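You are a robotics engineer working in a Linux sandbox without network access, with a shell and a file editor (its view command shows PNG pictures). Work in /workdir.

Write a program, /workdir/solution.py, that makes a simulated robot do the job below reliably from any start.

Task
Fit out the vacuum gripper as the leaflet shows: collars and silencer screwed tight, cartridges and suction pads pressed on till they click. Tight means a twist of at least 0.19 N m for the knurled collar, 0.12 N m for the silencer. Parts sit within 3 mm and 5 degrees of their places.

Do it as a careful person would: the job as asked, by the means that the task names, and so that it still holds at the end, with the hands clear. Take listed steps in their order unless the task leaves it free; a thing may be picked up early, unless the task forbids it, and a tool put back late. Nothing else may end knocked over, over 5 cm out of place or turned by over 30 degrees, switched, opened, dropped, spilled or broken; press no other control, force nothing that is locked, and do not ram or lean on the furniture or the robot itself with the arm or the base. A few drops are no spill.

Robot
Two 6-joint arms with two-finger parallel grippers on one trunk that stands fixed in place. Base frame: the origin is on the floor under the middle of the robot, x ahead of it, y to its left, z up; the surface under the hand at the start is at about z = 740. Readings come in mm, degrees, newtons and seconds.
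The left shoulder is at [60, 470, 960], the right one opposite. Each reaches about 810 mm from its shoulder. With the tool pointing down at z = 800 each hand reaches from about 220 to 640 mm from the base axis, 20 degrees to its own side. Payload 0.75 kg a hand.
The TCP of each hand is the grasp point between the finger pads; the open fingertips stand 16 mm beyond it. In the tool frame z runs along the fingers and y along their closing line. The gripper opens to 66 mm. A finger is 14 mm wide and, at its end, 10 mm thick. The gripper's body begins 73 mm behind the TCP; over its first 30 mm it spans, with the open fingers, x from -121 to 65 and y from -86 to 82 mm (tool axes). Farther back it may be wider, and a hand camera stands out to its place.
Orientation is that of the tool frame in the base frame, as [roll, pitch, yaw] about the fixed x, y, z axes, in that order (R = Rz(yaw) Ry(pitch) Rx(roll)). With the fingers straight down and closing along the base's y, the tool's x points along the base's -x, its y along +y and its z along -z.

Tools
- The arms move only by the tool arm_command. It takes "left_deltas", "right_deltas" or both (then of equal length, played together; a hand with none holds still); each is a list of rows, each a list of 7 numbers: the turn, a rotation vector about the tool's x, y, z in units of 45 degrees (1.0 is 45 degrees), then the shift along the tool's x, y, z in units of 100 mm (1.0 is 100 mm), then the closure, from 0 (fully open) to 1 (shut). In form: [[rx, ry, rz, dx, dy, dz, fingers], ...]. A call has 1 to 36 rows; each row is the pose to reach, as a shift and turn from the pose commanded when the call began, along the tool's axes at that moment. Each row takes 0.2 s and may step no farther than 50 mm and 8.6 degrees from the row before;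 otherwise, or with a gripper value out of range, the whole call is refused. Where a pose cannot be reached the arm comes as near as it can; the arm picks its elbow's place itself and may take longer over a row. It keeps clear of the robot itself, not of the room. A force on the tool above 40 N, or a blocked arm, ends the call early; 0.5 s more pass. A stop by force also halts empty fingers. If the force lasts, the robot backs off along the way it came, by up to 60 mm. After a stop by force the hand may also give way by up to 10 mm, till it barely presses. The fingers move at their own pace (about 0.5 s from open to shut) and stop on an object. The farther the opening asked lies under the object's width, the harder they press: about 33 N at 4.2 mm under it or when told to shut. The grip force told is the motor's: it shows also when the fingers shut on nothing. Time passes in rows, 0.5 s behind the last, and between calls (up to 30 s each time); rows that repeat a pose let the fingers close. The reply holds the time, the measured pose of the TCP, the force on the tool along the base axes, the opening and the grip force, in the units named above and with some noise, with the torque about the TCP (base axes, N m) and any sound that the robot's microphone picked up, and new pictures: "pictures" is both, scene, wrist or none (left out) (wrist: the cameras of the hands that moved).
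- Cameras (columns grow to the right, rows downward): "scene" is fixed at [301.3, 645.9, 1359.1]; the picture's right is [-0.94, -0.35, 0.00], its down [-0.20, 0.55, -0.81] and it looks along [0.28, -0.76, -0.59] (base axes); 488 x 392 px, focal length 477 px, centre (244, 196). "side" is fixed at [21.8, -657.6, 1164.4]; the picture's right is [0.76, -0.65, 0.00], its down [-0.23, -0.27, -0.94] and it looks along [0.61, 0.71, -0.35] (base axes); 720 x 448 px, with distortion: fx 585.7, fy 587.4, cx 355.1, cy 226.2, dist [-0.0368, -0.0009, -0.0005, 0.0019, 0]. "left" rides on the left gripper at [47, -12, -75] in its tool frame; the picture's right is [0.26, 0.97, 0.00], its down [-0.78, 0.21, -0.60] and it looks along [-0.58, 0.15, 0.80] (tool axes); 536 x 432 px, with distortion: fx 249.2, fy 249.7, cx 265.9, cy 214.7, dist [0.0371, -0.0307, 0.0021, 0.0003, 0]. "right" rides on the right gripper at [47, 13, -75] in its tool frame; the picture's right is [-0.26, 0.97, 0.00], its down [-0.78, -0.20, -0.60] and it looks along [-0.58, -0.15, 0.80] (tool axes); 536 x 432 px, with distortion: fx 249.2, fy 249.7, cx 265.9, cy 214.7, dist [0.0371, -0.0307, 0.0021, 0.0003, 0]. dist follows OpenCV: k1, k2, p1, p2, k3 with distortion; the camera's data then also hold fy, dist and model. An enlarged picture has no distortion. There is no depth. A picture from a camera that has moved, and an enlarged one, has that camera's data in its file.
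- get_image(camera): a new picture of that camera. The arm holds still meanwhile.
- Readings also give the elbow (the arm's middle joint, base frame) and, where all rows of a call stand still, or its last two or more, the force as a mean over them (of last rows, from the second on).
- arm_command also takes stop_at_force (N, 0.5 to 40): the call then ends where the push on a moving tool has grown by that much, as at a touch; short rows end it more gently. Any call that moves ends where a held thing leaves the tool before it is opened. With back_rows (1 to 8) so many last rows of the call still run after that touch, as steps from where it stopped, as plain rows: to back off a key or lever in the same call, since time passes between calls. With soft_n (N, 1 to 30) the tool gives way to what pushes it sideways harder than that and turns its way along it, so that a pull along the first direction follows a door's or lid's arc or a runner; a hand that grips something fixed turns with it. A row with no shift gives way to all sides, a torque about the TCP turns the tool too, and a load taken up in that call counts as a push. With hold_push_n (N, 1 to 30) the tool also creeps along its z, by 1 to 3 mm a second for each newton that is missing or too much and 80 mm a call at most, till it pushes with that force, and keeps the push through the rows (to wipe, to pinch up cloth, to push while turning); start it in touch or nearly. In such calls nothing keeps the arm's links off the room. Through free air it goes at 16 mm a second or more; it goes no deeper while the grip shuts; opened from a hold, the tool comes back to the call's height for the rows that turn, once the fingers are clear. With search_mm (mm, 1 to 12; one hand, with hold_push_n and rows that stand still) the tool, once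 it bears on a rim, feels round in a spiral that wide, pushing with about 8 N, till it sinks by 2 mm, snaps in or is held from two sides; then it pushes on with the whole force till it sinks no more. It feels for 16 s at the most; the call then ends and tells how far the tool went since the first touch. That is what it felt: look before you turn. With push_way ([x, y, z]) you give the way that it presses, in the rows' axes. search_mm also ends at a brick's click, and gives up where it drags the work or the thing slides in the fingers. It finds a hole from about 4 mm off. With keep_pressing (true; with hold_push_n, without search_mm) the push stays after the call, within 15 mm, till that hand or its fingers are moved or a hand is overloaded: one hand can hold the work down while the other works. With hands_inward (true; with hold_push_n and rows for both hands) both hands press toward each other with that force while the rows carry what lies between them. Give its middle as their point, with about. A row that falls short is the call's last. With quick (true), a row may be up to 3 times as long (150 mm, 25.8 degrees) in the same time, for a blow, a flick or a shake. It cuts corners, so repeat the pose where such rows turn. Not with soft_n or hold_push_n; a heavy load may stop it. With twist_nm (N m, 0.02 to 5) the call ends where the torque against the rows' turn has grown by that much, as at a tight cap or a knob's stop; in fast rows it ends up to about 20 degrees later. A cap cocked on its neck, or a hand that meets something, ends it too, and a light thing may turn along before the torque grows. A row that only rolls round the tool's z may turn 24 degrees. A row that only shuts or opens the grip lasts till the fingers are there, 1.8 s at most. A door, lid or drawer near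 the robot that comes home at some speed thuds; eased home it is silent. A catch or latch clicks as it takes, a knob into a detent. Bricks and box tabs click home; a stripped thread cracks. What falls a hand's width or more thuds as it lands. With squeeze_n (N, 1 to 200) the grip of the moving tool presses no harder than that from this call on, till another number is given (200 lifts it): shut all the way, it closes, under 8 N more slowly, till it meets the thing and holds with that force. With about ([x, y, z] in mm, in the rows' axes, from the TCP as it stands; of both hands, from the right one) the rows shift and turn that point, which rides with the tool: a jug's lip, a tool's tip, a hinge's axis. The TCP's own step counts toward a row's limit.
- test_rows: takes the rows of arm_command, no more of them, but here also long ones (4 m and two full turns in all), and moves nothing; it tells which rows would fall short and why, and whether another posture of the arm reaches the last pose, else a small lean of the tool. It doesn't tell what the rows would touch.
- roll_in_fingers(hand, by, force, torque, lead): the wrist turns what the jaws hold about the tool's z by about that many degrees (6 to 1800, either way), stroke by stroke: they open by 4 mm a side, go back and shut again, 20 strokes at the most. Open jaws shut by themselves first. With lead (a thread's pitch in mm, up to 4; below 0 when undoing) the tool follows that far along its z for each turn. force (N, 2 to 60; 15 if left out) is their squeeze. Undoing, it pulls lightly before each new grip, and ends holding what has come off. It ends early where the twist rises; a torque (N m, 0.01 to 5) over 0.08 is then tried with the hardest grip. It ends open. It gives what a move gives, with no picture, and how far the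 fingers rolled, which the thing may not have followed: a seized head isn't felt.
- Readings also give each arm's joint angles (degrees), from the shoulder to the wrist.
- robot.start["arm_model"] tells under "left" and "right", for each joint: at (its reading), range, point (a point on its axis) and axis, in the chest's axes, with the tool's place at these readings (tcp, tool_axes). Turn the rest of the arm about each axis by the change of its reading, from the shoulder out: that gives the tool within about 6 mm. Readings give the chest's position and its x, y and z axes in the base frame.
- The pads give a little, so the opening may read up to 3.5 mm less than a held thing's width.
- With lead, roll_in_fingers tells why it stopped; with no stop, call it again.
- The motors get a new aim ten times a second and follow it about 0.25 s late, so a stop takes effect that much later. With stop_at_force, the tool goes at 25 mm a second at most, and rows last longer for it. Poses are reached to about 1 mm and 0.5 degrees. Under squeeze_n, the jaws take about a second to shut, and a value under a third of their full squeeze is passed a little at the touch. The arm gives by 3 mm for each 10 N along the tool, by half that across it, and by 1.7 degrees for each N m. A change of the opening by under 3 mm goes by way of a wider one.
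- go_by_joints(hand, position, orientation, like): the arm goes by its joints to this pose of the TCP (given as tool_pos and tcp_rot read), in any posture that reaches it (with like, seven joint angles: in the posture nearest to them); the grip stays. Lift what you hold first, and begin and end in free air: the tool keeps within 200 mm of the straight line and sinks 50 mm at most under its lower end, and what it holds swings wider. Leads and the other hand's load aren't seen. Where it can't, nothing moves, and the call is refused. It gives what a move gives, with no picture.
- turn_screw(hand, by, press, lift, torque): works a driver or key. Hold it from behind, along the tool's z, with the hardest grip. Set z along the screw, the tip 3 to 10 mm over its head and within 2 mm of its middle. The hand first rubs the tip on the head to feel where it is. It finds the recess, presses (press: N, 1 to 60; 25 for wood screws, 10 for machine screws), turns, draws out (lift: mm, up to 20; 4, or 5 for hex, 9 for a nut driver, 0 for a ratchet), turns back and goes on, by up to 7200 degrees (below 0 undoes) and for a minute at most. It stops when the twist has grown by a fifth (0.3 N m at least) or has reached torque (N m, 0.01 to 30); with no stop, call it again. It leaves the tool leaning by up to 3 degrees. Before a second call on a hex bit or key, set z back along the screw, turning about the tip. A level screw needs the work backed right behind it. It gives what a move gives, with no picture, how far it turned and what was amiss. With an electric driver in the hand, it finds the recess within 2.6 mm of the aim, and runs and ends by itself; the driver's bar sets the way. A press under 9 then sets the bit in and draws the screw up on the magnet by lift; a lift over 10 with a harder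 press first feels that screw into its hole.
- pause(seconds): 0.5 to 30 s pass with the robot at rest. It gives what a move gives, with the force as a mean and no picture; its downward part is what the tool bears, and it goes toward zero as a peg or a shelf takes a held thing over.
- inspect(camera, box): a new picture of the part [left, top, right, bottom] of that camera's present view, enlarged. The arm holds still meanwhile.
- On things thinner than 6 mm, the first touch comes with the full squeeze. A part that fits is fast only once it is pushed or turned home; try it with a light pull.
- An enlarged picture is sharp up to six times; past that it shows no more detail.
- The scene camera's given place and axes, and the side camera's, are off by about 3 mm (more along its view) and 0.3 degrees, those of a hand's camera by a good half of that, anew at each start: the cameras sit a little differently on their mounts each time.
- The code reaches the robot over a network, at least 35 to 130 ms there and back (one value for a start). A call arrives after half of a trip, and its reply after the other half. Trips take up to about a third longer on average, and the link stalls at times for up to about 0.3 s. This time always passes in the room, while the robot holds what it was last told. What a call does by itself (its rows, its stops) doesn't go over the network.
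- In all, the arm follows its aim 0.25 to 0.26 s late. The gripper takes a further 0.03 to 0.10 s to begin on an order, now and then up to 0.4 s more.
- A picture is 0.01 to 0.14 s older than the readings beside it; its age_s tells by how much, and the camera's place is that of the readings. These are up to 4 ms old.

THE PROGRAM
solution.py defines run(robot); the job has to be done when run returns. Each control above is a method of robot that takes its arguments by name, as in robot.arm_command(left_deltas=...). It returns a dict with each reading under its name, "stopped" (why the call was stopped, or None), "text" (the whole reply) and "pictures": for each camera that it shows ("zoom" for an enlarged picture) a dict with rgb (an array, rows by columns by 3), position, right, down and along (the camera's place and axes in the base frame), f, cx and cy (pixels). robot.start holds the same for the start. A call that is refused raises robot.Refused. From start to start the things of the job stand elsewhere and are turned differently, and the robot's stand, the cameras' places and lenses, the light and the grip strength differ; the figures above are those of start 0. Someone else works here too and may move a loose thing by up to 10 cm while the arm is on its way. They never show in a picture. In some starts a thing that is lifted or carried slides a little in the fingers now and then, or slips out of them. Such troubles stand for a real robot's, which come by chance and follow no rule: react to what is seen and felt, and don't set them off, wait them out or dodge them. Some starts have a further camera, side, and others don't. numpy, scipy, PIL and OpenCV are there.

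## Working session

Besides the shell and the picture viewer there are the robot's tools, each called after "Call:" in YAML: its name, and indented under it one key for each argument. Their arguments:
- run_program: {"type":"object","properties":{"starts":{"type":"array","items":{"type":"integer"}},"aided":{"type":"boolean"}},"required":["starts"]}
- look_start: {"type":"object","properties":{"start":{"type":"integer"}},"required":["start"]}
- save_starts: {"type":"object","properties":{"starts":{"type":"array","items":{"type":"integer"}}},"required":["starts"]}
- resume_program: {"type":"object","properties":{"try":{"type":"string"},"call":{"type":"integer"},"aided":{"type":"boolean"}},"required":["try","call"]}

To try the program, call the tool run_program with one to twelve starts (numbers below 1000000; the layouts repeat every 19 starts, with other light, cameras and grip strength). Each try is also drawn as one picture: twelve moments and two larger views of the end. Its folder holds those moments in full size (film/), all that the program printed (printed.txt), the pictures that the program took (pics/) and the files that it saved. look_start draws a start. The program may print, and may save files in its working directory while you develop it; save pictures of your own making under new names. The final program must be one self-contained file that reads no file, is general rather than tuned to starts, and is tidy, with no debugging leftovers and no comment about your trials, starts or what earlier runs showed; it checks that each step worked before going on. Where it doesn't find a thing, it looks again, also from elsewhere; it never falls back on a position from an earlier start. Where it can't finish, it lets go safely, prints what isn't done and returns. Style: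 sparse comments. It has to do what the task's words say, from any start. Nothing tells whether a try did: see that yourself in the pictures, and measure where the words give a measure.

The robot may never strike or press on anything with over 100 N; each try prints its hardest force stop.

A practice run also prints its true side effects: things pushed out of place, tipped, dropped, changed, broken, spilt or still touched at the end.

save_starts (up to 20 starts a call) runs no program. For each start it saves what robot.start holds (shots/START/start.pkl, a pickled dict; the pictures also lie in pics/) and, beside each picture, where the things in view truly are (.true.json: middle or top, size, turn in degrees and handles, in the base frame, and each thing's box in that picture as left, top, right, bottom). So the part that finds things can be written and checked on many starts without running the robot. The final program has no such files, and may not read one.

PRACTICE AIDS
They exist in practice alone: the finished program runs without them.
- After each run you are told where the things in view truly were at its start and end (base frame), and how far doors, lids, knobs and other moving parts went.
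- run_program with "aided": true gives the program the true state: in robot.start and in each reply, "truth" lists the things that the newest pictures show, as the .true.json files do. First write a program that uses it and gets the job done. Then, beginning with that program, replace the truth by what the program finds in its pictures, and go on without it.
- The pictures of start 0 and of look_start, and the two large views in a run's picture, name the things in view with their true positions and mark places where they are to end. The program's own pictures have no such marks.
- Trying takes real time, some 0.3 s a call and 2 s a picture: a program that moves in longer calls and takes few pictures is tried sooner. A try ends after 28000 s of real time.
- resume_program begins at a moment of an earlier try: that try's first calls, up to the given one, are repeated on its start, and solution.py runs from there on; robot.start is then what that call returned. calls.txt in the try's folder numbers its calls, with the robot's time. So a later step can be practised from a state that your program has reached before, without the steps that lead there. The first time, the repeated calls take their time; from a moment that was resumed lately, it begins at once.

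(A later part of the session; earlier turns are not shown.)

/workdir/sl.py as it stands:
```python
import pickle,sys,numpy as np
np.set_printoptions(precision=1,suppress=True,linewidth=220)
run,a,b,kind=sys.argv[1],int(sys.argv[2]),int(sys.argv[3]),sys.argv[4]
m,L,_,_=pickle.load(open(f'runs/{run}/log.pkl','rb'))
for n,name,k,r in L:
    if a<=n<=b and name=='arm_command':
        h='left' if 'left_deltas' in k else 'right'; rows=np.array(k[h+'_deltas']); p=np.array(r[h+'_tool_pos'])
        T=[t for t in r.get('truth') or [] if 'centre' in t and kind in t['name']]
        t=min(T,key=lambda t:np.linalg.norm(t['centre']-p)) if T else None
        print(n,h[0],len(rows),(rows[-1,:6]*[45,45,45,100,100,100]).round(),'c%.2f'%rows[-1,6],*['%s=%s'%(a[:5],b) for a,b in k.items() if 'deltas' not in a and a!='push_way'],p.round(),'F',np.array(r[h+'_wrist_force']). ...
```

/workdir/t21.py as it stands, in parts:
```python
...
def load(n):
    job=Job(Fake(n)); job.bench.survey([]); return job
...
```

```bash
cd /workdir; awk -F'[# ]' '($2>=1100 && $2<=1160) || ($2>=1440 && $2<=1500)' runs/020_start24/out.txt | cut -c1-200
```

```text
#1102 t1785   lower 4 calls [ 10.2 -18.1  -9. ] F 4.7
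#1109 t1792   lower 6 calls [ 1.5  0.3 -0.3] F 0.3
#1111 t1798   roll -47..-5 (0.28,)  tw 0.05 o 25.0 24.0 F 6.4
#1114 t1802   lower 1 calls [ 0.8 -0.2  2.6] F -0.5
#1116 t1806   roll -140..-70 (0.11200000000000002,) STOP tw -0.05 o 25.7 24.5 F 1.8
#1120 t1810   lower 3 calls [-0.3  0.2 -0.9] F -0.1
#1126 t1816   lower 5 calls [-0.5  1.  -0.4] F 1.0
#1128 t1822   roll -50..-6 (0.28,)  tw 0.06 o 24.7 23.8 F 1.7
#1133 t1827   lower 3 calls [0.3 0.9 2.7] F -0.4
#1135 t1832   roll -140..-63 (0.11200000000000002,) STOP tw 0.03 o 26.0 11.1 F 2.6
#1137 t1834   lower 1 calls [ 1.4 -0.6  0.2] F 0.3
#1140 t1841   roll -50..-6 (0.28,)  tw 0.02 o 24.9 23.8 F -2.0
#1145 t1847   lower 3 calls [0.3 0.6 1.6] F -0.7
#1147 t1852 !! None stopped in row 9 (right hand): the held thing left the tool; the commanded pose is now the measured one
#1147 t1852 TROUBLE stopped in row 9 (right hand): the held thing left the tool; the commanded pose is now the measured one ['tighten', 'screw', 'roll', 'play']
#1151 t1856   lift 2 calls [-0.6  0.  25.2] o 0.4
#1152 t1857 SCREW right
#1154 t1860  look 0.66 n573 [ 0.1 -0.5 -0.1] [-0.  -0.   0.1] collar 0.63 frame 0.73 sleeve board 0.77 pad board 0.71
#1156 t1862  look 0.63 n482 [-0.2  0.5 -0.2] [-0.1  0.   0.1] collar 0.68 frame 0.70 pad board 0.71
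#1156 t1862   gauge 0.75 n43 z21.3 lean [-0.  0.] home 22 true knurled  [560.0, -68.0, 832.0] d[-2.1 -3.5  0.7] yaw 8.0 tilt 0
#1160 t1867   lower 4 calls [0.6 0.5 1.7] F 1.6
#1441 t2300   roll -140..-116 (0.11200000000000002,) STOP tw -0.02 o 25.7 25.2 F 1.0
#1444 t2303   lower 2 calls [ 1.5 -1.3  2.6] F -0.4
#1451 t2311   lower 6 calls [-0.8  0.3 -0.7] F 0.1
#1453 t2316   roll -50..-6 (0.28,)  tw 0.02 o 25.2 24.2 F 6.1
#1457 t2323   roll -140..-73 (0.11200000000000002,) STOP tw 0.00 o 25.6 25.5 F 0.2
#1460 t2326   lower 2 calls [0.3 0.6 0.1] F 1.0
#1463 t2333   roll -50..-6 (0.28,)  tw 0.12 o 25.3 24.1 F 0.1
#1466 t2337   lower 1 calls [-0.3 -1.2  0.7] F 0.5
#1468 t2347   roll -140..140 (0.11200000000000002,)  tw -0.02 o 25.7 24.9 F 0.8
#1471 t2351   lower 1 calls [0.  0.4 1. ] F 0.3
#1473 t2356   roll -50..-27 (0.28,) STOP tw -0.00 o 25.7 23.7 F 0.9
#1477 t2360   lower 3 calls [1.7 0.3 2.5] F 0.0
#1482 t2365   lower 4 calls [-0.3  0.1 -0.6] F -1.3
#1484 t2370   roll -50..-6 (0.28,)  tw 0.12 o 25.5 24.4 F 4.3
#1487 t2375   lower 1 calls [-0.8  0.3 -0. ] F -2.0
#1489 t2382 !! None stopped in row 16 (right hand): the held thing left the tool; the commanded pose is now the measured one
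#1489 t2382 TROUBLE stopped in row 16 (right hand): the held thing left the tool; the commanded pose is now the measured one ['tighten', 'screw', 'roll', 'play']
#1491 t2384 !! None stopped in row 2 (right hand): the held thing left the tool; the commanded pose is now the measured one
#1491 t2384 TROUBLE stopped in row 2 (right hand): the held thing left the tool; the commanded pose is now the measured one ['withdraw', 'ease', 'play']
#1495 t2388   lift 2 calls [-0.3 -0.3 25.3] o 0.0
#1496 t2389 SCREW right
#1499 t2395  look 0.63 n462 [-0.2 -0.2 -0.3] [-0.  -0.   0.1] collar 0.73 frame 0.69 pad board 0.71
#1499 t2395   gauge 0.78 n43 z21.4 lean [-0.  0.] home 22 true knurled  [560.0, -68.0, 832.0] d[-2.1 -3.5  0.6] yaw 4.0 tilt 0
```

```bash
cd /workdir; python3 sl.py 020_start31 766 790 large; awk -F'[# ]' '($2>=640 && $2<=1100)' runs/020_start24/out.txt | grep -vE " look | lower " | cut -c1-170 | head -130
```

```text
766 r 1 [0. 0. 0. 0. 0. 0.] c1.00 pictu=wrist [308. -32. 775.] F [-4. -6.  2.] o 39.8 g33 ([301, -30, 768], 86, 0)  
767 r 2 [-0. -0. -0. -1.  1.  7.] c1.00 [308. -30. 771.] F [-2. -4.  2.] o 39.8 g32 ([302, -30, 762], 86, 0)  
768 r 2 [-0. -0. -0. -0.  3.  4.] c1.00 [309. -32. 766.] F [-4. -5.  2.] o 39.8 g32 ([302, -30, 758], 86, 0)  
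769 r 2 [-0.  0. -0.  0.  2.  4.] c1.00 [310. -31. 766.] F [ -4. -10.   7.] o 39.8 g34 ([302, -29, 758], 86, 0)  
770 r 2 [ 0. -1.  1. -1. -3. -9.] c1.00 [310. -31. 766.] F [ 1. -0.  0.] o 39.8 g33 ([302, -29, 758], 86, 1)  
771 r 1 [0. 0. 0. 0. 0. 0.] c0.15 [310. -31. 766.] F [ 0.  1. -1.] o 56.1 g0 ([302, -29, 758], 86, 0)  
772 r 35 [  -2.    8.  123.  653. -204. -233.] c0.15 [ 181. -686. 1038.] F [ 2. -4.  2.] o 56.1 g0 ([302, -29, 758], 86, 0)  
773 l 36 [   4.   -1.  137.  597. -438.  182.] c0.15 [300. -38. 840.] F [ 1. -2.  1.] o 56.2 g0 ([302, -29, 758], 86, 0)  
774 l 1 [0. 0. 0. 0. 0. 0.] c0.15 pictu=wrist [300. -38. 840.] F [ 0. -1.  2.] o 56.2 g0 ([302, -29, 758], 86, 0)  
775 l 4 [-0. -1. 13.  3.  4. 32.] c0.15 [303. -37. 808.] F [ 0. -1.  2.] o 56.2 g0 ([349, -61, 758], 31, 180)  
776 l 1 [0. 0. 0. 0. 0. 0.] c0.15 pictu=wrist [302. -35. 808.] F [-0.  0.  1.] o 56.2 g0 ([349, -61, 758], 31, 180)  
777 l 1 [0. 0. 0. 0. 0. 0.] c0.15 [302. -35. 807.] F [-1.  0.  2.] o 56.2 g0 ([349, -61, 758], 31, 180)  
778 l 2 [ -1.  -1.  -0.  -3.   1. -21.] c0.15 [302. -32. 808.] F [ 2. -4. -4.] o 56.2 g0 ([349, -61, 758], 31, 180)  
779 l 2 [-1. -1.  0. -4.  1. -6.] c0.15 [303. -36. 812.] F [ 0. -1. -4.] o 56.2 g0 ([349, -61, 758], 31, 180)  
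780 l 2 [ 0. -0.  0.  0. -1. -6.] c0.15 [303. -35. 820.] F [ 0. -2. -3.] o 56.2 g0 ([349, -61, 758], 31, 180)  
781 l 2 [ -0.  -0.   0.  -1.  -1. -13.] c0.15 [303. -35. 832.] F [ 1. -0. -3.] o 56.2 g0 ([349, -61, 758], 31, 180)  
782 l 7 [   1.    2.   -0.   -4.    3. -104.] c0.15 [304. -35. 953.] F [-5. 10. -2.] o 56.2 g0 ([349, -61, 758], 31, 180)  
783 r 1 [0. 0. 0. 0. 0. 0.] c0.15 [ 180. -686. 1037.] F [ 2. -2.  1.] o 56.1 g0 ([349, -61, 758], 31, 180)  
784 l 30 [  -7.    3. -149.  723.  -77. -124.] c0.15 [ 197.  685. 1040.] F [2. 4. 2.] o 56.2 g0 ([349, -61, 758], 31, 180)  
787 l 36 [  14.   -5.  121.  597. -492.  138.] c0.15 [346. -66. 871.] F [ 0. -1.  2.] o 56.2 g0 ([349, -61, 758], 31, 180)  
788 l 1 [0. 0. 0. 0. 0. 0.] c0.15 pictu=wrist [346. -67. 870.] F [ 0. -1.  2.] o 56.2 g0 ([349, -61, 758], 31, 180)  
789 l 6 [ 0.  0. -1. 12.  4. 60.] c0.15 [352. -63. 812.] F [ 1. -2.  2.] o 56.2 g0 ([349, -61, 758], 31, 180)  
790 l 1 [0. 0. 0. 0. 0. 0.] c0.15 pictu=wrist [352. -63. 812.] F [ 1. -1.  2.] o 56.2 g0 ([349, -61, 758], 31, 180)  
#643 t1054   roll -140..139 (0.11200000000000002,)  tw 0.01 o 23.9 22.7 F -0.7
#647 t1062   roll -50..-6 (0.28,)  tw 0.05 o 23.5 22.5 F 0.2
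#651 t1069   roll -140..-33 (0.11200000000000002,) STOP tw -0.00 o 23.0 23.9 F 0.6
#657 t1076   roll -50..-34 (0.28,) STOP tw -0.07 o 23.5 22.3 F 2.2
#662 t1082   roll -50..-32 (0.28,) STOP tw -0.12 o 23.9 22.3 F 2.2
#664 t1084 screwed True tilt 1
#666 t1088   gauge 0.82 n44 z21.5 lean [0. 0.] home 22 true knurled  [460.0, 108.0, 832.0] d[-0.7 -2.7  0.5] yaw 62.0 tilt 0
#666 t1088 done True
#666 t1088 ===== collar (50, -88)
#666 t1088 route 18.9s left [401.4  22.2 740. ]
#668 t1112 PICK left collar [462.4 229.3 754. ] tilt 0 
#680 t1127   held o 22.9 [-0.5  0.   0.7]
#683 t1130   lift 3 calls [-1.2  0.6 23.7] o 22.1
#683 t1130 SET [401.4  22.2 740. ] tilt 0
#685 t1135   grip 0.66 n32 [0.1 0.  0.1] [0.  0.6] o 22.1 true knurled  [399.0, 19.0, 786.0] d[-1.6 -2.5 -0.8] yaw 34.0 tilt 0
#687 t1138   grip 0.66 n32 [ 0.  -0.   0.1] [-0.1  0.2] o 22.1 true knurled  [400.0, 22.0, 757.0] d[-2.  -2.1 -0.2] yaw 34.0 tilt 0
#691 t1142   sink 1 calls [ 0.4 -1.2  0.3] F 8.0
#693 t1144 route 0.5s right None
#697 t1162 PICK right collar [401.6  20.7 740. ] tilt 21 
#704 t1170   held o 23.5 [ 0.9 -0.  -0.4]
#708 t1174   lift 4 calls [-0.6 -0.2 22.6] o 23.5
#708 t1174 INSERT collar (50, -88) tilt 21
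#710 t1178   grip 0.70 n42 [-0.6 -0.1  0.2] [-0.1 -0.5] o 23.5 true knurled  [562.0, -68.0, 897.0] d[-2.2 -2.2  0.1] yaw 29.0 tilt 0
#712 t1181   grip 0.72 n42 [-0.3 -0.1  0.4] [-0.2 -0.9] o 23.5 true knurled  [559.0, -67.0, 870.0] d[-2.3 -2.8  1.1] yaw 28.0 tilt 1
#717 t1186   sink 3 calls [ 0.2  0.7 -6.7] F 1.8
#717 t1186   entered True [ 0.2  0.7 -6.7]
#721 t1190   sink 4 calls [ 1.7  1.  -1.5] F 6.3
#725 t1194   gauge 0.65 n52 z30.6 lean [-0.1  0.1] home 22 true knurled  [560.0, -68.0, 841.0] d[-2.1 -3.5  0.4] yaw 18.0 tilt 0
#725 t1194 SCREW right
#728 t1198   gauge 0.68 n50 z30.2 lean [-0.  0.] home 22 true knurled  [560.0, -68.0, 841.0] d[-2.1 -3.5  0.8] yaw 18.0 tilt 0
#736 t1209   roll -0..139 (0.11200000000000002,)  tw 0.02 o 22.5 23.5 F 3.9
#746 t1226 !! None stopped in row 15 (right hand): the held thing left the tool; the commanded pose is now the measured one
#746 t1226 TROUBLE stopped in row 15 (right hand): the held thing left the tool; the commanded pose is now the measured one ['tighten', 'screw', 'roll', 'play']
#750 t1231   lift 2 calls [-1.   2.1 39.6] o 0.2
#751 t1232 SCREW right
#754 t1237   gauge 0.67 n49 z28.6 lean [-0.   0.1] home 22 true knurled  [560.0, -68.0, 840.0] d[-2.1 -3.5  1.4] yaw 74.0 tilt 0
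#759 t1245   roll 0..139 (0.11200000000000002,)  tw 0.09 o 23.9 24.5 F 3.6
#764 t1259   roll -140..140 (0.11200000000000002,)  tw -0.00 o 25.4 24.6 F -2.9
#769 t1272   roll -140..139 (0.11200000000000002,)  tw 0.04 o 25.5 24.3 F 0.2
#775 t1286   roll -140..139 (0.11200000000000002,)  tw 0.09 o 25.6 23.3 F 3.6
#780 t1301   roll -140..140 (0.11200000000000002,)  tw 0.05 o 24.4 24.4 F 3.4
#789 t1319   roll -140..139 (0.11200000000000002,)  tw 0.07 o 24.5 21.8 F 0.2
#795 t1335   roll -140..140 (0.11200000000000002,)  tw 0.01 o 25.3 24.2 F 6.1
#801 t1345   roll -50..-6 (0.28,)  tw 0.10 o 25.1 22.6 F -0.4
#808 t1358   roll -140..100 (0.11200000000000002,) STOP tw 0.08 o 25.6 18.1 F 4.2
#821 t1377   roll -50..-5 (0.28,)  tw -0.09 o 24.2 23.0 F 1.7
#831 t1391   roll -140..-59 (0.11200000000000002,) STOP tw 0.01 o 24.4 18.3 F 2.5
#841 t1405   roll -50..-5 (0.28,)  tw -0.04 o 24.6 23.1 F 0.2
#849 t1414   roll -140..-120 (0.11200000000000002,) STOP tw -0.03 o 24.9 26.0 F 0.6
#853 t1422   roll -50..-5 (0.28,)  tw -0.03 o 24.7 23.1 F 4.3
#860 t1436   roll -140..57 (0.11200000000000002,) STOP tw 0.01 o 24.9 24.5 F -1.4
#871 t1451   roll -50..-6 (0.28,)  tw -0.06 o 24.6 23.4 F 1.2
#876 t1459   roll -140..-68 (0.11200000000000002,) STOP tw 0.00 o 25.2 23.6 F 3.0
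#884 t1471   roll -50..-5 (0.28,)  tw 0.01 o 25.0 23.3 F 0.0
#889 t1477   roll -140..-120 (0.11200000000000002,) STOP tw -0.03 o 25.0 24.8 F 0.0
#897 t1489   roll -50..-5 (0.28,)  tw 0.03 o 25.1 23.7 F 2.7
#907 t1502   roll -140..-68 (0.11200000000000002,) STOP tw 0.01 o 24.8 24.7 F 0.5
#916 t1516   roll -50..-5 (0.28,)  tw -0.02 o 25.0 23.8 F -0.3
#920 t1521   roll -140..-113 (0.11200000000000002,) STOP tw -0.07 o 25.2 22.9 F 1.3
#931 t1536   roll -50..-5 (0.28,)  tw 0.11 o 25.1 13.6 F -2.7
#939 t1548   roll -140..-72 (0.11200000000000002,) STOP tw -0.00 o 25.1 23.4 F -0.2
#952 t1566   roll -50..-6 (0.28,)  tw 0.00 o 25.3 23.7 F -0.3
#962 t1578   roll -140..-115 (0.11200000000000002,) STOP tw -0.00 o 25.3 26.2 F -3.6
#964 t1580 screwed False tilt 15
#966 t1583   gauge 0.72 n45 z21.2 lean [-0. -0.] home 22 true knurled  [560.0, -68.0, 832.0] d[-2.1 -3.5  0.8] yaw 11.0 tilt 0
#966 t1583 SCREW right
#969 t1586   gauge 0.76 n44 z21.1 lean [-0.  0.] home 22 true knurled  [560.0, -68.0, 832.0] d[-2.1 -3.5  0.9] yaw 11.0 tilt 0
#974 t1593   roll 0..14 (0.11200000000000002,) STOP tw 0.01 o 23.3 24.4 F 1.8
#984 t1607   roll -50..-6 (0.28,)  tw 0.08 o 25.0 23.7 F 1.7
#988 t1615   roll -140..14 (0.11200000000000002,) STOP tw 0.02 o 25.2 24.2 F 1.9
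#992 t1623   roll -50..-5 (0.28,)  tw 0.02 o 25.1 23.6 F 0.0
#998 t1631   roll -140..-117 (0.11200000000000002,) STOP tw -0.12 o 25.3 22.6 F 0.3
#1009 t1646   roll -50..-5 (0.28,)  tw 0.04 o 25.0 23.9 F 0.0
#1016 t1658   roll -140..16 (0.11200000000000002,) STOP tw -0.03 o 25.3 24.8 F -0.3
#1026 t1673   roll -50..-5 (0.28,)  tw 0.02 o 25.1 23.8 F -0.6
#1031 t1681   roll -140..-73 (0.11200000000000002,) STOP tw -0.04 o 25.0 24.0 F 1.5
#1041 t1695   roll -50..-6 (0.28,)  tw 0.05 o 25.0 23.8 F 0.1
#1045 t1704   roll -140..26 (0.11200000000000002,) STOP tw -0.18 o 25.4 23.6 F 1.7
#1056 t1720   roll -50..-6 (0.28,)  tw 0.07 o 25.2 23.7 F -2.9
#1063 t1729   roll -140..-118 (0.11200000000000002,) STOP tw -0.06 o 25.7 25.2 F 0.8
#1073 t1743   roll -50..-5 (0.28,)  tw 0.04 o 24.8 23.7 F 0.3
#1079 t1753   roll -140..-47 (0.11200000000000002,) STOP tw -0.03 o 25.6 3.4 F 1.3
#1091 t1770   roll -50..-6 (0.28,)  tw 0.05 o 25.1 24.1 F 2.9
#1097 t1780   roll -140..-18 (0.11200000000000002,) STOP tw 0.05 o 25.6 0.0 F 0.9
```

```bash
cd /workdir; python3 sl.py 020_start24 640 664 knurled | grep -E "twist|squee"; echo; python3 sl.py 020_start24 729 900 knurled | grep -E "twist|squee" | cut -c1-200
```

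```text
641 l 13 [ 0. -0. 80.  0. -0.  0.] c0.44 twist=5.0 [460. 108. 846.] F [-6.  6. -1.] o 36.7 g0 ([460, 108, 834], 113, 0)  
642 l 1 [ 0.  0. -0.  0.  0.  0.] c1.00 squee=9 [462. 107. 846.] F [-4.  2.  0.] o 23.9 g9 ([460, 108, 834], 115, 0)  
643 l 19 [ -0.   0. -80.   0.   0.  -0.] c1.00 twist=0.11200000000000002 [462. 107. 845.] F [-1.  1. -1.] o 22.7 g9 ([460, 108, 832], -157, 0)  
645 l 9 [  0.  -0. 170.   0.  -0.   0.] c0.44 twist=5.0 [462. 107. 844.] F [-1.  0.  0.] o 36.9 g0 ([460, 108, 832], -157, 0)  
646 l 1 [-0. -0.  0.  0.  0.  0.] c1.00 squee=200 [461. 107. 844.] F [-3.  4. -0.] o 23.5 g23 ([460, 108, 832], -157, 0)  
647 l 15 [ 0. -0. 44. -0. -0.  0.] c1.00 twist=0.28 [461. 107. 844.] F [-1. -0.  0.] o 22.5 g23 ([460, 108, 832], 167, 0)  
649 l 6 [  -0.    0. -135.    0.   -0.   -0.] c0.44 twist=5.0 [462. 107. 844.] F [-2.  2. -1.] o 37.1 g0 ([460, 108, 832], 167, 0)  
650 l 1 [ 0.  0. -0.  0.  0.  0.] c1.00 squee=9 [461. 108. 842.] F [-4.  2.  0.] o 23.0 g9 ([460, 108, 832], 168, 0)  
651 l 19 [ -0.   0. -80.   0.   0.  -0.] c1.00 twist=0.11200000000000002 [461. 107. 842.] F [ 2. -2.  1.] o 23.9 g9 ([460, 108, 832], 67, 0)  e is now the measured one
653 l 1 [ -0.   0. -17.   0.   0.  -0.] c0.44 twist=5.0 [461. 107. 842.] F [-0. -1.  0.] o 36.5 g0 ([460, 108, 832], 67, 0)  
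656 l 1 [-0.  0.  0.  0.  0.  0.] c1.00 squee=200 [459. 107. 843.] F [-1.  2. -0.] o 23.5 g23 ([460, 108, 832], 67, 0)  
657 l 16 [ 0. -0. 45. -0. -0.  0.] c1.00 twist=0.28 [461. 107. 843.] F [ 4. -4.  2.] o 22.3 g23 ([460, 108, 832], 62, 0)  e is now the measured one
659 l 1 [ -0.   0. -16.   0.   0.  -0.] c0.44 twist=5.0 [461. 107. 843.] F [-2.  1. -1.] o 37.4 g0 ([460, 108, 832], 62, 0)  
661 l 1 [-0. -0.  0.  0.  0.  0.] c1.00 squee=200 [462. 107. 844.] F [-0. -0.  0.] o 23.9 g23 ([460, 108, 832], 62, 0)  
662 l 16 [ 0. -0. 45. -0. -0.  0.] c1.00 twist=0.28 [462. 107. 843.] F [ 5. -4.  2.] o 22.3 g23 ([460, 108, 832], 61, 0)  e is now the measured one
664 l 2 [ 0. -0. 33. -0. -0. -0.] c0.44 twist=5.0 [462. 107. 843.] F [ 1. -1. -1.] o 37.4 g0 ([460, 108, 832], 62, 0)  

735 r 1 [-0.  0. -0.  0.  0.  0.] c1.00 squee=9 [558. -70. 859.] F [-1.  1.  1.] o 22.5 g9 ([560, -68, 841], 18, 0)  
736 r 10 [  0.  -0. 140.   0.  -0.  -0.] c1.00 twist=0.11200000000000002 [557. -72. 859.] F [7. 6. 4.] o 23.5 g8 ([560, -68, 840], -124, 0)  
738 r 13 [ 0. -0. 80.  0. -0.  0.] c0.44 twist=5.0 [561. -70. 867.] F [5. 4. 1.] o 37.7 g0 ([560, -68, 840], -124, 0)  
745 r 1 [0. 0. 0. 0. 0. 0.] c1.00 squee=9 [558. -70. 857.] F [ 2.  1. -0.] o 24.2 g9 ([560, -68, 840], -119, 0)  
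746 r 19 [ -0.   0. -80.   0.   0.  -0.] c1.00 twist=0.11200000000000002 [566. -78. 866.] F [-6. -5. -0.] o 10.2 g1 ([560, -68, 840], 74, 0)  e is now the measured one
758 r 1 [ 0.  0. -0.  0.  0.  0.] c1.00 squee=9 [557. -68. 852.] F [-10.  -9.   0.] o 23.9 g8 ([560, -68, 840], 74, 0)  
759 r 10 [  0.  -0. 140.   0.  -0.  -0.] c1.00 twist=0.11200000000000002 [557. -71. 849.] F [2. 2. 4.] o 24.5 g8 ([560, -68, 839], -79, 0)  
761 r 13 [ 0. -0. 80.  0. -0.  0.] c0.44 twist=5.0 [559. -68. 851.] F [1. 0. 1.] o 37.5 g0 ([560, -68, 839], -79, 0)  
763 r 1 [-0.  0. -0.  0.  0.  0.] c1.00 squee=9 [555. -69. 851.] F [-7. -6. -1.] o 25.4 g8 ([560, -68, 839], -79, 0)  
764 r 19 [ -0.   0. -80.   0.   0.  -0.] c1.00 twist=0.11200000000000002 [556. -69. 852.] F [-4. -3. -3.] o 24.6 g9 ([560, -68, 838], 11, 0)  
766 r 13 [ 0. -0. 80.  0. -0.  0.] c0.44 twist=5.0 [554. -71. 846.] F [ 1. -0. -0.] o 37.4 g0 ([560, -68, 838], 11, 0)  
768 r 1 [-0.  0.  0.  0.  0.  0.] c1.00 squee=9 [558. -69. 850.] F [-5. -4.  0.] o 25.5 g7 ([560, -68, 838], 11, 0)  
769 r 19 [ -0.   0. -80.   0.   0.  -0.] c1.00 twist=0.11200000000000002 [558. -69. 847.] F [4. 5. 0.] o 24.3 g9 ([560, -68, 837], 100, 0)  
771 r 13 [ 0. -0. 80.  0. -0.  0.] c0.44 twist=5.0 [556. -69. 844.] F [ 2.  2. -0.] o 37.2 g0 ([560, -68, 837], 100, 0)  
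774 r 1 [-0.  0.  0.  0.  0.  0.] c1.00 squee=9 [556. -69. 849.] F [7. 6. 0.] o 25.6 g7 ([560, -68, 837], 101, 0)  
775 r 19 [ -0.   0. -80.   0.   0.  -0.] c1.00 twist=0.11200000000000002 [556. -70. 855.] F [8. 5. 4.] o 23.3 g8 ([560, -68, 836], -168, 0)  
777 r 13 [ 0. -0. 80.  0. -0.  0.] c0.44 twist=5.0 [556. -69. 859.] F [-2. -3.  0.] o 37.6 g0 ([560, -68, 836], -168, 0)  
779 r 1 [-0.  0.  0.  0.  0.  0.] c1.00 squee=9 [555. -68. 842.] F [4. 5. 5.] o 24.4 g8 ([560, -68, 836], -161, 0)  
780 r 19 [ -0.   0. -80.   0.   0.  -0.] c1.00 twist=0.11200000000000002 [558. -67. 846.] F [8. 8. 3.] o 24.4 g8 ([560, -68, 834], -80, 0)  
782 r 13 [ 0. -0. 80.  0. -0.  0.] c0.44 twist=5.0 [557. -72. 844.] F [-9. -6.  0.] o 37.2 g0 ([560, -68, 835], -72, 0)  
788 r 1 [-0.  0. -0.  0.  0.  0.] c1.00 squee=9 [556. -69. 847.] F [-1. -1.  1.] o 24.5 g7 ([560, -68, 835], -71, 0)  
789 r 19 [ -0.   0. -80.   0.   0.  -0.] c1.00 twist=0.11200000000000002 [556. -72. 856.] F [-12.  -9.   0.] o 21.8 g7 ([560, -68, 833], 13, 0)  
791 r 13 [ 0. -0. 80.  0. -0.  0.] c0.44 twist=5.0 [557. -69. 857.] F [-0. -1. -0.] o 36.8 g0 ([560, -68, 833], 10, 0)  
794 r 1 [-0.  0.  0.  0.  0.  0.] c1.00 squee=9 [557. -69. 847.] F [5. 3. 2.] o 25.3 g8 ([560, -68, 833], 11, 0)  
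795 r 19 [ -0.   0. -80.   0.   0.  -0.] c1.00 twist=0.11200000000000002 [557. -69. 846.] F [10.  7.  6.] o 24.2 g9 ([560, -68, 832], 100, 0)  
797 r 9 [  0.  -0. 170.   0.  -0.   0.] c0.44 twist=5.0 [556. -68. 848.] F [-7. -6.  1.] o 37.2 g0 ([560, -68, 832], 100, 0)  
800 r 1 [-0.  0.  0.  0.  0.  0.] c1.00 squee=200 [557. -71. 844.] F [-5. -3.  0.] o 25.1 g23 ([560, -68, 832], 99, 0)  
801 r 15 [ 0. -0. 45. -0. -0. -0.] c1.00 twist=0.28 [555. -72. 843.] F [-10.  -8.  -0.] o 22.6 g23 ([560, -68, 832], 66, 0)  
803 r 6 [  -0.    0. -135.    0.   -0.   -0.] c0.44 twist=5.0 [556. -72. 839.] F [-6. -5. -1.] o 37.4 g0 ([560, -68, 832], 82, 0)  
807 r 1 [ 0.  0. -0.  0.  0.  0.] c1.00 squee=9 [558. -69. 847.] F [6. 4. 1.] o 25.6 g8 ([560, -68, 832], 83, 0)  
808 r 19 [ -0.   0. -80.   0.   0.  -0.] c1.00 twist=0.11200000000000002 [560. -80. 853.] F [0. 1. 4.] o 18.1 g7 ([560, -68, 832], 23, 0)  e is now the measured one
814 r 7 [  -0.    0. -151.    0.   -0.    0.] c0.44 twist=5.0 [559. -70. 854.] F [-1. -1. -1.] o 37.2 g0 ([560, -68, 832], 23, 0)  
820 r 1 [ 0. -0.  0.  0.  0.  0.] c1.00 squee=200 [556. -68. 847.] F [1. 1. 5.] o 24.2 g23 ([560, -68, 832], 23, 0)  
821 r 16 [ 0. -0. 45. -0. -0. -0.] c1.00 twist=0.28 [559. -68. 847.] F [3. 3. 2.] o 23.0 g23 ([560, -68, 832], 17, 0)  
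823 r 6 [  -0.    0. -135.    0.   -0.   -0.] c0.44 twist=5.0 [557. -68. 847.] F [-1. -2.  1.] o 36.9 g0 ([560, -68, 832], 17, 0)  
830 r 1 [-0. -0.  0.  0.  0.  0.] c1.00 squee=9 [558. -70. 848.] F [4. 2. 1.] o 24.4 g7 ([560, -68, 832], 17, 0)  
831 r 19 [ -0.   0. -80.   0.   0.  -0.] c1.00 twist=0.11200000000000002 [558. -84. 844.] F [5. 4. 2.] o 18.3 g3 ([560, -68, 832], 16, 0)  e is now the measured one
837 r 1 [ 0. -0.  9. -0. -0. -0.] c0.44 twist=5.0 [556. -71. 842.] F [5. 4. 0.] o 37.0 g0 ([560, -68, 832], 16, 0)  
840 r 1 [ 0. -0.  0.  0.  0.  0.] c1.00 squee=200 [557. -70. 847.] F [-1.  1.  3.] o 24.6 g23 ([560, -68, 832], 16, 0)  
841 r 16 [ 0. -0. 45. -0. -0. -0.] c1.00 twist=0.28 [556. -68. 847.] F [-5. -4.  0.] o 23.1 g23 ([560, -68, 832], 15, 0)  
843 r 6 [  -0.    0. -135.    0.   -0.   -0.] c0.44 twist=5.0 [555. -70. 842.] F [-5. -4. -1.] o 37.5 g0 ([560, -68, 832], 15, 0)  
848 r 1 [-0.  0. -0.  0.  0.  0.] c1.00 squee=9 [558. -69. 847.] F [8. 7. 2.] o 24.9 g8 ([560, -68, 832], 15, 0)  
849 r 19 [ -0.   0. -80.   0.   0.  -0.] c1.00 twist=0.11200000000000002 [557. -69. 844.] F [-1. -0.  1.] o 26.0 g9 ([560, -68, 832], 15, 0)  e is now the measured one
851 r 4 [ 0. -0. 70.  0. -0.  0.] c0.44 twist=5.0 [558. -70. 845.] F [6. 4. 1.] o 36.7 g0 ([560, -68, 832], 15, 0)  
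852 r 1 [-0.  0. -0.  0.  0.  0.] c1.00 squee=200 [557. -70. 844.] F [ 0.  1. -0.] o 24.7 g23 ([560, -68, 832], 15, 0)  
853 r 16 [ 0. -0. 45. -0. -0. -0.] c1.00 twist=0.28 [557. -69. 845.] F [8. 6. 4.] o 23.1 g23 ([560, -68, 832], 15, 0)  
855 r 6 [  -0.    0. -135.    0.   -0.   -0.] c0.44 twist=5.0 [558. -70. 844.] F [6. 6. 1.] o 37.1 g0 ([560, -68, 832], 15, 0)  
859 r 1 [-0. -0.  0.  0.  0.  0.] c1.00 squee=9 [558. -69. 846.] F [9. 8. 3.] o 24.9 g7 ([560, -68, 832], 15, 0)  
860 r 19 [ -0.   0. -80.   0.   0.  -0.] c1.00 twist=0.11200000000000002 [561. -72. 852.] F [-0.  0. -1.] o 24.5 g7 ([560, -68, 832], 15, 0)  e is now the measured one
866 r 5 [  -0.    0. -107.    0.    0.    0.] c0.44 twist=5.0 [555. -70. 853.] F [-10.  -7.   0.] o 37.0 g0 ([560, -68, 832], 15, 0)  
870 r 1 [-0.  0. -0.  0.  0.  0.] c1.00 squee=200 [557. -70. 843.] F [ 2.  1. -0.] o 24.6 g22 ([560, -68, 832], 15, 0)  
871 r 15 [ 0. -0. 45. -0. -0. -0.] c1.00 twist=0.28 [556. -69. 843.] F [-2. -1.  1.] o 23.4 g24 ([560, -68, 832], 14, 0)  
873 r 6 [  -0.    0. -135.    0.   -0.   -0.] c0.44 twist=5.0 [555. -71. 839.] F [ 7.  5. -0.] o 37.4 g0 ([560, -68, 832], 14, 0)  
875 r 1 [-0.  0. -0.  0.  0.  0.] c1.00 squee=9 [558. -69. 845.] F [-2. -2.  0.] o 25.2 g7 ([560, -68, 832], 14, 0)  
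876 r 19 [ -0.   0. -80.   0.   0.  -0.] c1.00 twist=0.11200000000000002 [560. -80. 847.] F [8. 5. 3.] o 23.6 g7 ([560, -68, 832], 14, 0)  e is now the measured one
882 r 1 [ 0. -0. 18. -0. -0. -0.] c0.44 twist=5.0 [556. -70. 843.] F [-9. -8.  1.] o 37.0 g0 ([560, -68, 832], 14, 0)  
883 r 1 [0. 0. 0. 0. 0. 0.] c1.00 squee=200 [556. -70. 843.] F [-4. -4.  1.] o 25.0 g23 ([560, -68, 832], 14, 0)  
884 r 16 [ 0. -0. 45. -0. -0. -0.] c1.00 twist=0.28 [556. -70. 841.] F [-10.  -9.   0.] o 23.3 g23 ([560, -68, 832], 13, 0)  
886 r 6 [  -0.    0. -135.    0.   -0.   -0.] c0.44 twist=5.0 [555. -69. 840.] F [-1. -2. -0.] o 37.6 g0 ([560, -68, 832], 13, 0)  
888 r 1 [-0.  0. -0.  0.  0.  0.] c1.00 squee=9 [558. -70. 848.] F [ 4.  4. -0.] o 25.0 g9 ([560, -68, 832], 13, 0)  
889 r 19 [ -0.   0. -80.   0.   0.  -0.] c1.00 twist=0.11200000000000002 [562. -72. 851.] F [-3. -2.  0.] o 24.8 g6 ([560, -68, 832], 13, 0)  e is now the measured one
892 r 4 [ 0. -0. 70.  0. -0.  0.] c0.44 twist=5.0 [555. -67. 849.] F [-1. -1.  2.] o 36.7 g0 ([560, -68, 832], 13, 0)  
896 r 1 [-0.  0. -0.  0.  0.  0.] c1.00 squee=200 [557. -70. 847.] F [-4. -4.  2.] o 25.1 g23 ([560, -68, 832], 13, 0)  
897 r 16 [ 0. -0. 45. -0. -0. -0.] c1.00 twist=0.28 [556. -70. 848.] F [-1. -2.  3.] o 23.7 g23 ([560, -68, 832], 13, 0)  
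899 r 6 [  -0.    0. -135.    0.   -0.   -0.] c0.44 twist=5.0 [555. -70. 842.] F [-8. -6. -1.] o 36.7 g0 ([560, -68, 832], 13, 0)  
```

```bash
cd /workdir; ls runs/020_start24 | head -20; ls runs/020_start24/*.jpg | wc -l; cat mont.py; cat lib.py; cat replay.py
```

```text
calls.txt
f0007.jpg
f0009.jpg
f0012.jpg
f0014.jpg
f0017.jpg
f0019.jpg
f0031.jpg
f0033.jpg
f0038.jpg
f0041.jpg
f0044.jpg
f0046.jpg
f0074.jpg
f0076.jpg
f0113.jpg
f0116.jpg
f0118.jpg
f0142.jpg
f0144.jpg
123
import sys, numpy as np
from PIL import Image, ImageDraw
def mont(files, out, cols=3, scale=1.0, gain=1.0, label=True):
    ims=[Image.open(f).convert('RGB') if isinstance(f,str) else Image.fromarray(f) for f in files]
    ims=[im.resize((int(im.width*scale),int(im.height*scale)),Image.LANCZOS) for im in ims]
    w=max(i.width for i in ims); h=max(i.height for i in ims)
    rows=(len(ims)+cols-1)//cols
    M=Image.new('RGB',(w*cols,h*rows))
    for k,im in enumerate(ims):
        if gain!=1.0:
            im=Image.fromarray(np.clip(np.asarray(im)*gain,0,255).astype(np.uint8))
        if label:
            d=ImageDraw.Draw(im); d.text((3,3),files[k].split('/')[-1] if isinstance(files[k],str) else str(k),fill=(255,255,0))
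        M.paste(im,((k%cols)*w,(k//cols)*h))
    M.save(out)
if __name__=='__main__':
    out=sys.argv[1]; cols=int(sys.argv[2]); scale=float(sys.argv[3]); gain=float(sys.argv[4])
    mont(sys.argv[5:],out,cols,scale,gain)
import glob,pickle,json,time,sys,os
from mont import mont
for f in sorted(glob.glob('/workdir/'+os.environ.get('SRC','src')+'/[a-x]_*.py')): exec(compile(open(f).read(),f,'exec'))
np.set_printoptions(precision=2, suppress=True, linewidth=200)
def yaw_of(T): return np.arctan2(T[1,0],T[0,0])/DEG
def overlay(view,eye,solids,k=1,gamma=.7):
    f=Fit(view,eye,np.zeros((6,0)),[Body(T,[(s,np.eye(4))]) for s,T in solids]); f.sample()
    im=cv2.resize((255*(view.rgb/255.)**gamma).astype(np.uint8),None,fx=k,fy=k,interpolation=cv2.INTER_CUBIC)
    for u in f.flow()[0]: cv2.circle(im,tuple(np.round(((u+.5)*k-.5)*16).astype(int)),10,(255,0,255),-1,cv2.LINE_AA,4)
    return im
from lib import *
class Done(Exception): pass
def load_pic(f):
    d=json.load(open(f[:-4]+'.json')); d['rgb']=cv2.imread(f)[...,::-1].copy(); return d
def load_run(run):
    m,L,_,E=pickle.load(open(f'runs/{run}/log.pkl','rb'))
    fs=[f for f in sorted(glob.glob(f'runs/{run}/pics/*.png'),key=lambda f:int(f.split('/')[-1].split('_')[0])) if '/000_' not in f]
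    it=iter(fs); out=[]
    for n,name,k,r in L:
        r=dict(r)
        if name in('get_image','inspect') or k.get('pictures'):
            f=next(it); r['file']=f
        out.append((n,name,k,r))
    return m,out,E
class Replay:
    Refused=KeyError
    def __init__(self,run):
        m,self.L,self.E=load_run(run); n=int(run.split('start')[1]); self.i=0
        self.start=self.E[0] if self.E else pickle.load(open(f'shots/{n}/start.pkl','rb'))
        self.start['arm_model']=m
        self.start['pictures']={f.split('_')[-1][:-4]:load_pic(f) for f in glob.glob(f'runs/{run}/pics/000_*.png')}
    def __getattr__(self,name):
        def call(**k):
            n,nm,kk,r=self.L[self.i]; self.i+=1
            if nm!=name or bool(k.get('pictures'))!=bool(kk.get('pictures')): raise Done((n,name,nm))
            if 'file' in r: r=dict(r,pictures={r['file'].split('_')[-1][:-4]:load_pic(r['file'])})
            return r
        return call
```

```bash
cd /workdir; cat > t41.py <<'E'
import pickle,sys,glob,numpy as np
from scipy.spatial.transform import Rotation as Ro
def w(a): return (a+180)%360-180
for f in sorted(glob.glob('runs/0%s_start*/log.pkl'%sys.argv[1])):
    m,L,_,_=pickle.load(open(f,'rb')); prev=None; cur=None; out=[]
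    for n,name,k,r in L:
        if name!='arm_command': continue
        h='left' if 'left_deltas' in k else 'right'; p=np.array(r[h+'_tool_pos'])
        if k.get('twist_nm',9)<1 and prev is not None:
            kind='knurled' if k['twist_nm'] in (0.28,0.4*0.28) else 'silencer'
            near=lambda r:min([t for t in r.get('truth') or [] if 'centre' in t and kind in t['name']],key=lambda t:np.linalg.norm((t['centre']-p)[:2]),default=None)
            a,b=near(prev),near(r)
            if a and b and np.linalg.norm((b['centre']-p)[:2])<30:
                key=(kind,round(b['centre'][0]/10),round(b['centre'][1]/10))
                tilt=np.degrees(np.arccos(-Ro.from_euler('xyz',r[h+'_tcp_rot'],degrees=True).as_matrix()[2,2]))
                if key!=cur: cur=key; out.append([key,h[0],'t%.0f'%tilt,[]])
                firm=k['twist_nm'] in (0.28,0.17)
                dq=abs(r[h+'_joint angles'][-1]-prev[h+'_joint angles'][-1]); dy=(a['yaw']-b['yaw']+20)%360-20
                st=r.get('stopped') or ''
                if firm or st: out[-1][3].append('%s%.0f/%.0f%s'%('F' if firm else 'l',dq,dy,'*' if 'torque' in st else 'X' if st else ''))
                if firm: g=r[h+'_finger_force']
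        prev=r
    print(f.split('/')[1],'grip %.0f'%g)
    for o in out: print('  ',o[0][0][:3],o[1],o[2],' '.join(o[3][:14]))
E
python3 t41.py 20
```

```text
020_start11 grip 33
   sil l t16 l10/8* F45/47 l149/134* F14/11* F6/2*
   knu l t11 l209/144* F33/12* F2/0* F3/0*
   knu l t4 l130/122* F4/4* F2/2*
   knu r t16 l245/149X l168/154* F40/8* F2/1* F1/0*
   knu r t2 F44/37 l91/90* F5/3* F7/2*
020_start13 grip 28
   sil l t15 l29/32* F15/10* F20/5*
   knu l t10 F44/33 l245/240* F25/7* F26/1* F26/0* F26/1* F26/0* F26/0* F26/1* F26/0* F26/0* F26/0* F27/1* F27/0*
   knu l t4 l165/151* F33/6* F34/1* F2/0* F36/2* F1/1*
   knu r t17 l170/148* F37/7* F44/2 l74/0* F37/0* F40/1* F39/1* F40/0* F40/1* F43/0 l176/0* F43/1 F41/1* F42/0*
   knu r t2 l169/143* F22/6* F24/2*
020_start14 grip 33
   sil l t16 l36/31* F22/19* F4/1*
   knu l t11 l168/149* F30/7* F34/3* F34/1* F35/0* F36/1* F37/0* F37/1* F38/1* F2/0* F1/0*
   knu l t0 F44/36 l120/117* F34/6* F3/0* F1/0*
   knu r t17 F44/32 l241/105* F20/5* F22/0*
   knu r t2 l128/119* F5/5* F2/3*
020_start15 grip 30
   sil r t3 l96/85* F7/6* F6/0*
   knu r t2 l149/133* F9/5* F11/2*
   knu l t5 l150/139* F16/5* F18/1*
   knu r t3 l144/135* F14/5* F16/1*
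   knu r t2 F44/43 l99/90* F11/4* F12/1*
020_start17 grip 33
   sil l t16 l54/50* F33/20* F8/0* F6/0*
   knu l t11 l135/107X F44/34 l213/133* F7/6* F8/2*
   knu l t2 l150/135* F14/5* F15/1*
   knu r t17 F44/33 l142/88* F45/5 l18/0* F5/2* F6/0*
   knu r t4 l218/204* F37/6* F1/2* F0/0*
020_start18 grip 33
   sil l t15 l40/39* F45/46 l108/114* F32/15* F44/0 l4/0* F10/0* F44/0 l7/0* F13/0* F10/0*
   knu l t10 l152/136* F17/6* F19/2*
   knu l t3 l165/150* F31/7* F32/1* F33/1* F2/0* F2/0*
   knu r t18 F45/34 l150/100* F16/5* F18/2*
   knu r t3 l215/149* F25/7* F28/1* F28/1* F30/1* F30/0* F31/1* F31/0* F31/0* F3/0* F31/1* F32/0* F32/1* F2/0*
020_start21 grip 30
   sil l t16 l153/167* F44/43 l175/187* F45/47 l50/57* F12/6* F9/1*
   knu l t11 l184/170* F8/8* F8/0*
   knu l t4 l173/163* F7/7* F2/1*
   knu r t1 l134/122* F7/8* F5/1*
020_start24 grip 23
   sil l t16 l122/101* F14/11* F44/6* F20/0*
   knu l t11 F44/34 l85/84* F44/6 l3/1* F44/0 l5/0* F5/1* F7/0*
   knu l t3 F44/36 l107/101* F17/5* F18/1*
   knu r t17 l191/167X F44/33 l240/60* F45/6 l81/1* F45/1 l20/0* F45/0 l197/0* F44/1 l71/0* F45/1 l20/0* F45/0
   knu r t2 l245/144* F23/5* F24/1*
020_start25 grip 31
   sil l t14 l164/170* F17/13* F7/5*
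   knu l t10 l239/229X F44/34 l17/14* F21/5* F22/2*
   knu l t5 l117/107* F32/5* F2/0* F2/0*
   knu r t16 l188/177* F16/7* F18/1*
   knu r t4 l153/144* F24/7* F26/2* F26/1* F28/0* F28/1* F28/0* F28/0* F29/1* F3/0*
020_start28 grip 31
   sil l t16 l158/165* F44/43 l213/130X l9/8* F7/6* F6/5*
   knu l t11 l145/129* F12/8* F13/1*
   knu l t1 F44/36 l105/99* F15/5* F16/1*
   knu r t16 F43/34 l192/90* F12/5* F9/1*
   knu r t2 F44/36 l106/104* F20/5* F21/1*
020_start31 grip 33
   sil l t1 F44/44 l48/40* F17/14* F3/3*
   knu l t1 l133/108* F36/7* F1/1* F2/0*
   knu l t2 l118/110* F38/8* F2/0* F1/1*
   knu l t5 l96/76X l68/65* F22/6* F23/1*
   knu l t1 l156/139* F14/6* F16/2*
020_start8 grip 33
   sil l t17 l22/26* F20/15* F18/0*
   knu l t12 l152/135* F15/7* F17/2*
   knu l t4 l157/144* F24/5* F26/1* F27/2* F28/0* F29/1* F29/0* F30/1* F30/0* F31/0* F31/1* F31/0* F3/0*
   knu r t18 F43/33 l261/136* F12/9* F12/1*
   knu r t2 F44/36 l113/109* F24/5* F26/1* F27/1* F28/1* F29/1* F30/0* F29/0* F30/1* F3/0*
```

```bash
cd /workdir; (python3 t21.py 0 1 2 3 4 5 6 7 8 9 > o1.txt 2>&1 &) ; python3 t21.py 17 10 11 12 13 14 15 16 18 > o2.txt 2>&1; sleep 20; cat o1.txt o2.txt
```

```text
Traceback (most recent call last):
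  File "/workdir/t21.py", line 11, in <module>
    job=load(n); b=job.bench; out=[]; t0=time.process_time()
  File "/workdir/t21.py", line 8, in load
    job=Job(Fake(n)); job.bench.survey([]); return job
  File "/workdir/src/j_job.py", line 27, in __init__
    self.faults = (Trouble, robot.Refused, np.linalg.LinAlgError)
                            ^^^^^^^^^^^^^
AttributeError: 'Fake' object has no attribute 'Refused'
Traceback (most recent call last):
  File "/workdir/t21.py", line 11, in <module>
    job=load(n); b=job.bench; out=[]; t0=time.process_time()
  File "/workdir/t21.py", line 8, in load
    job=Job(Fake(n)); job.bench.survey([]); return job
  File "/workdir/src/j_job.py", line 27, in __init__
    self.faults = (Trouble, robot.Refused, np.linalg.LinAlgError)
                            ^^^^^^^^^^^^^
AttributeError: 'Fake' object has no attribute 'Refused'
```

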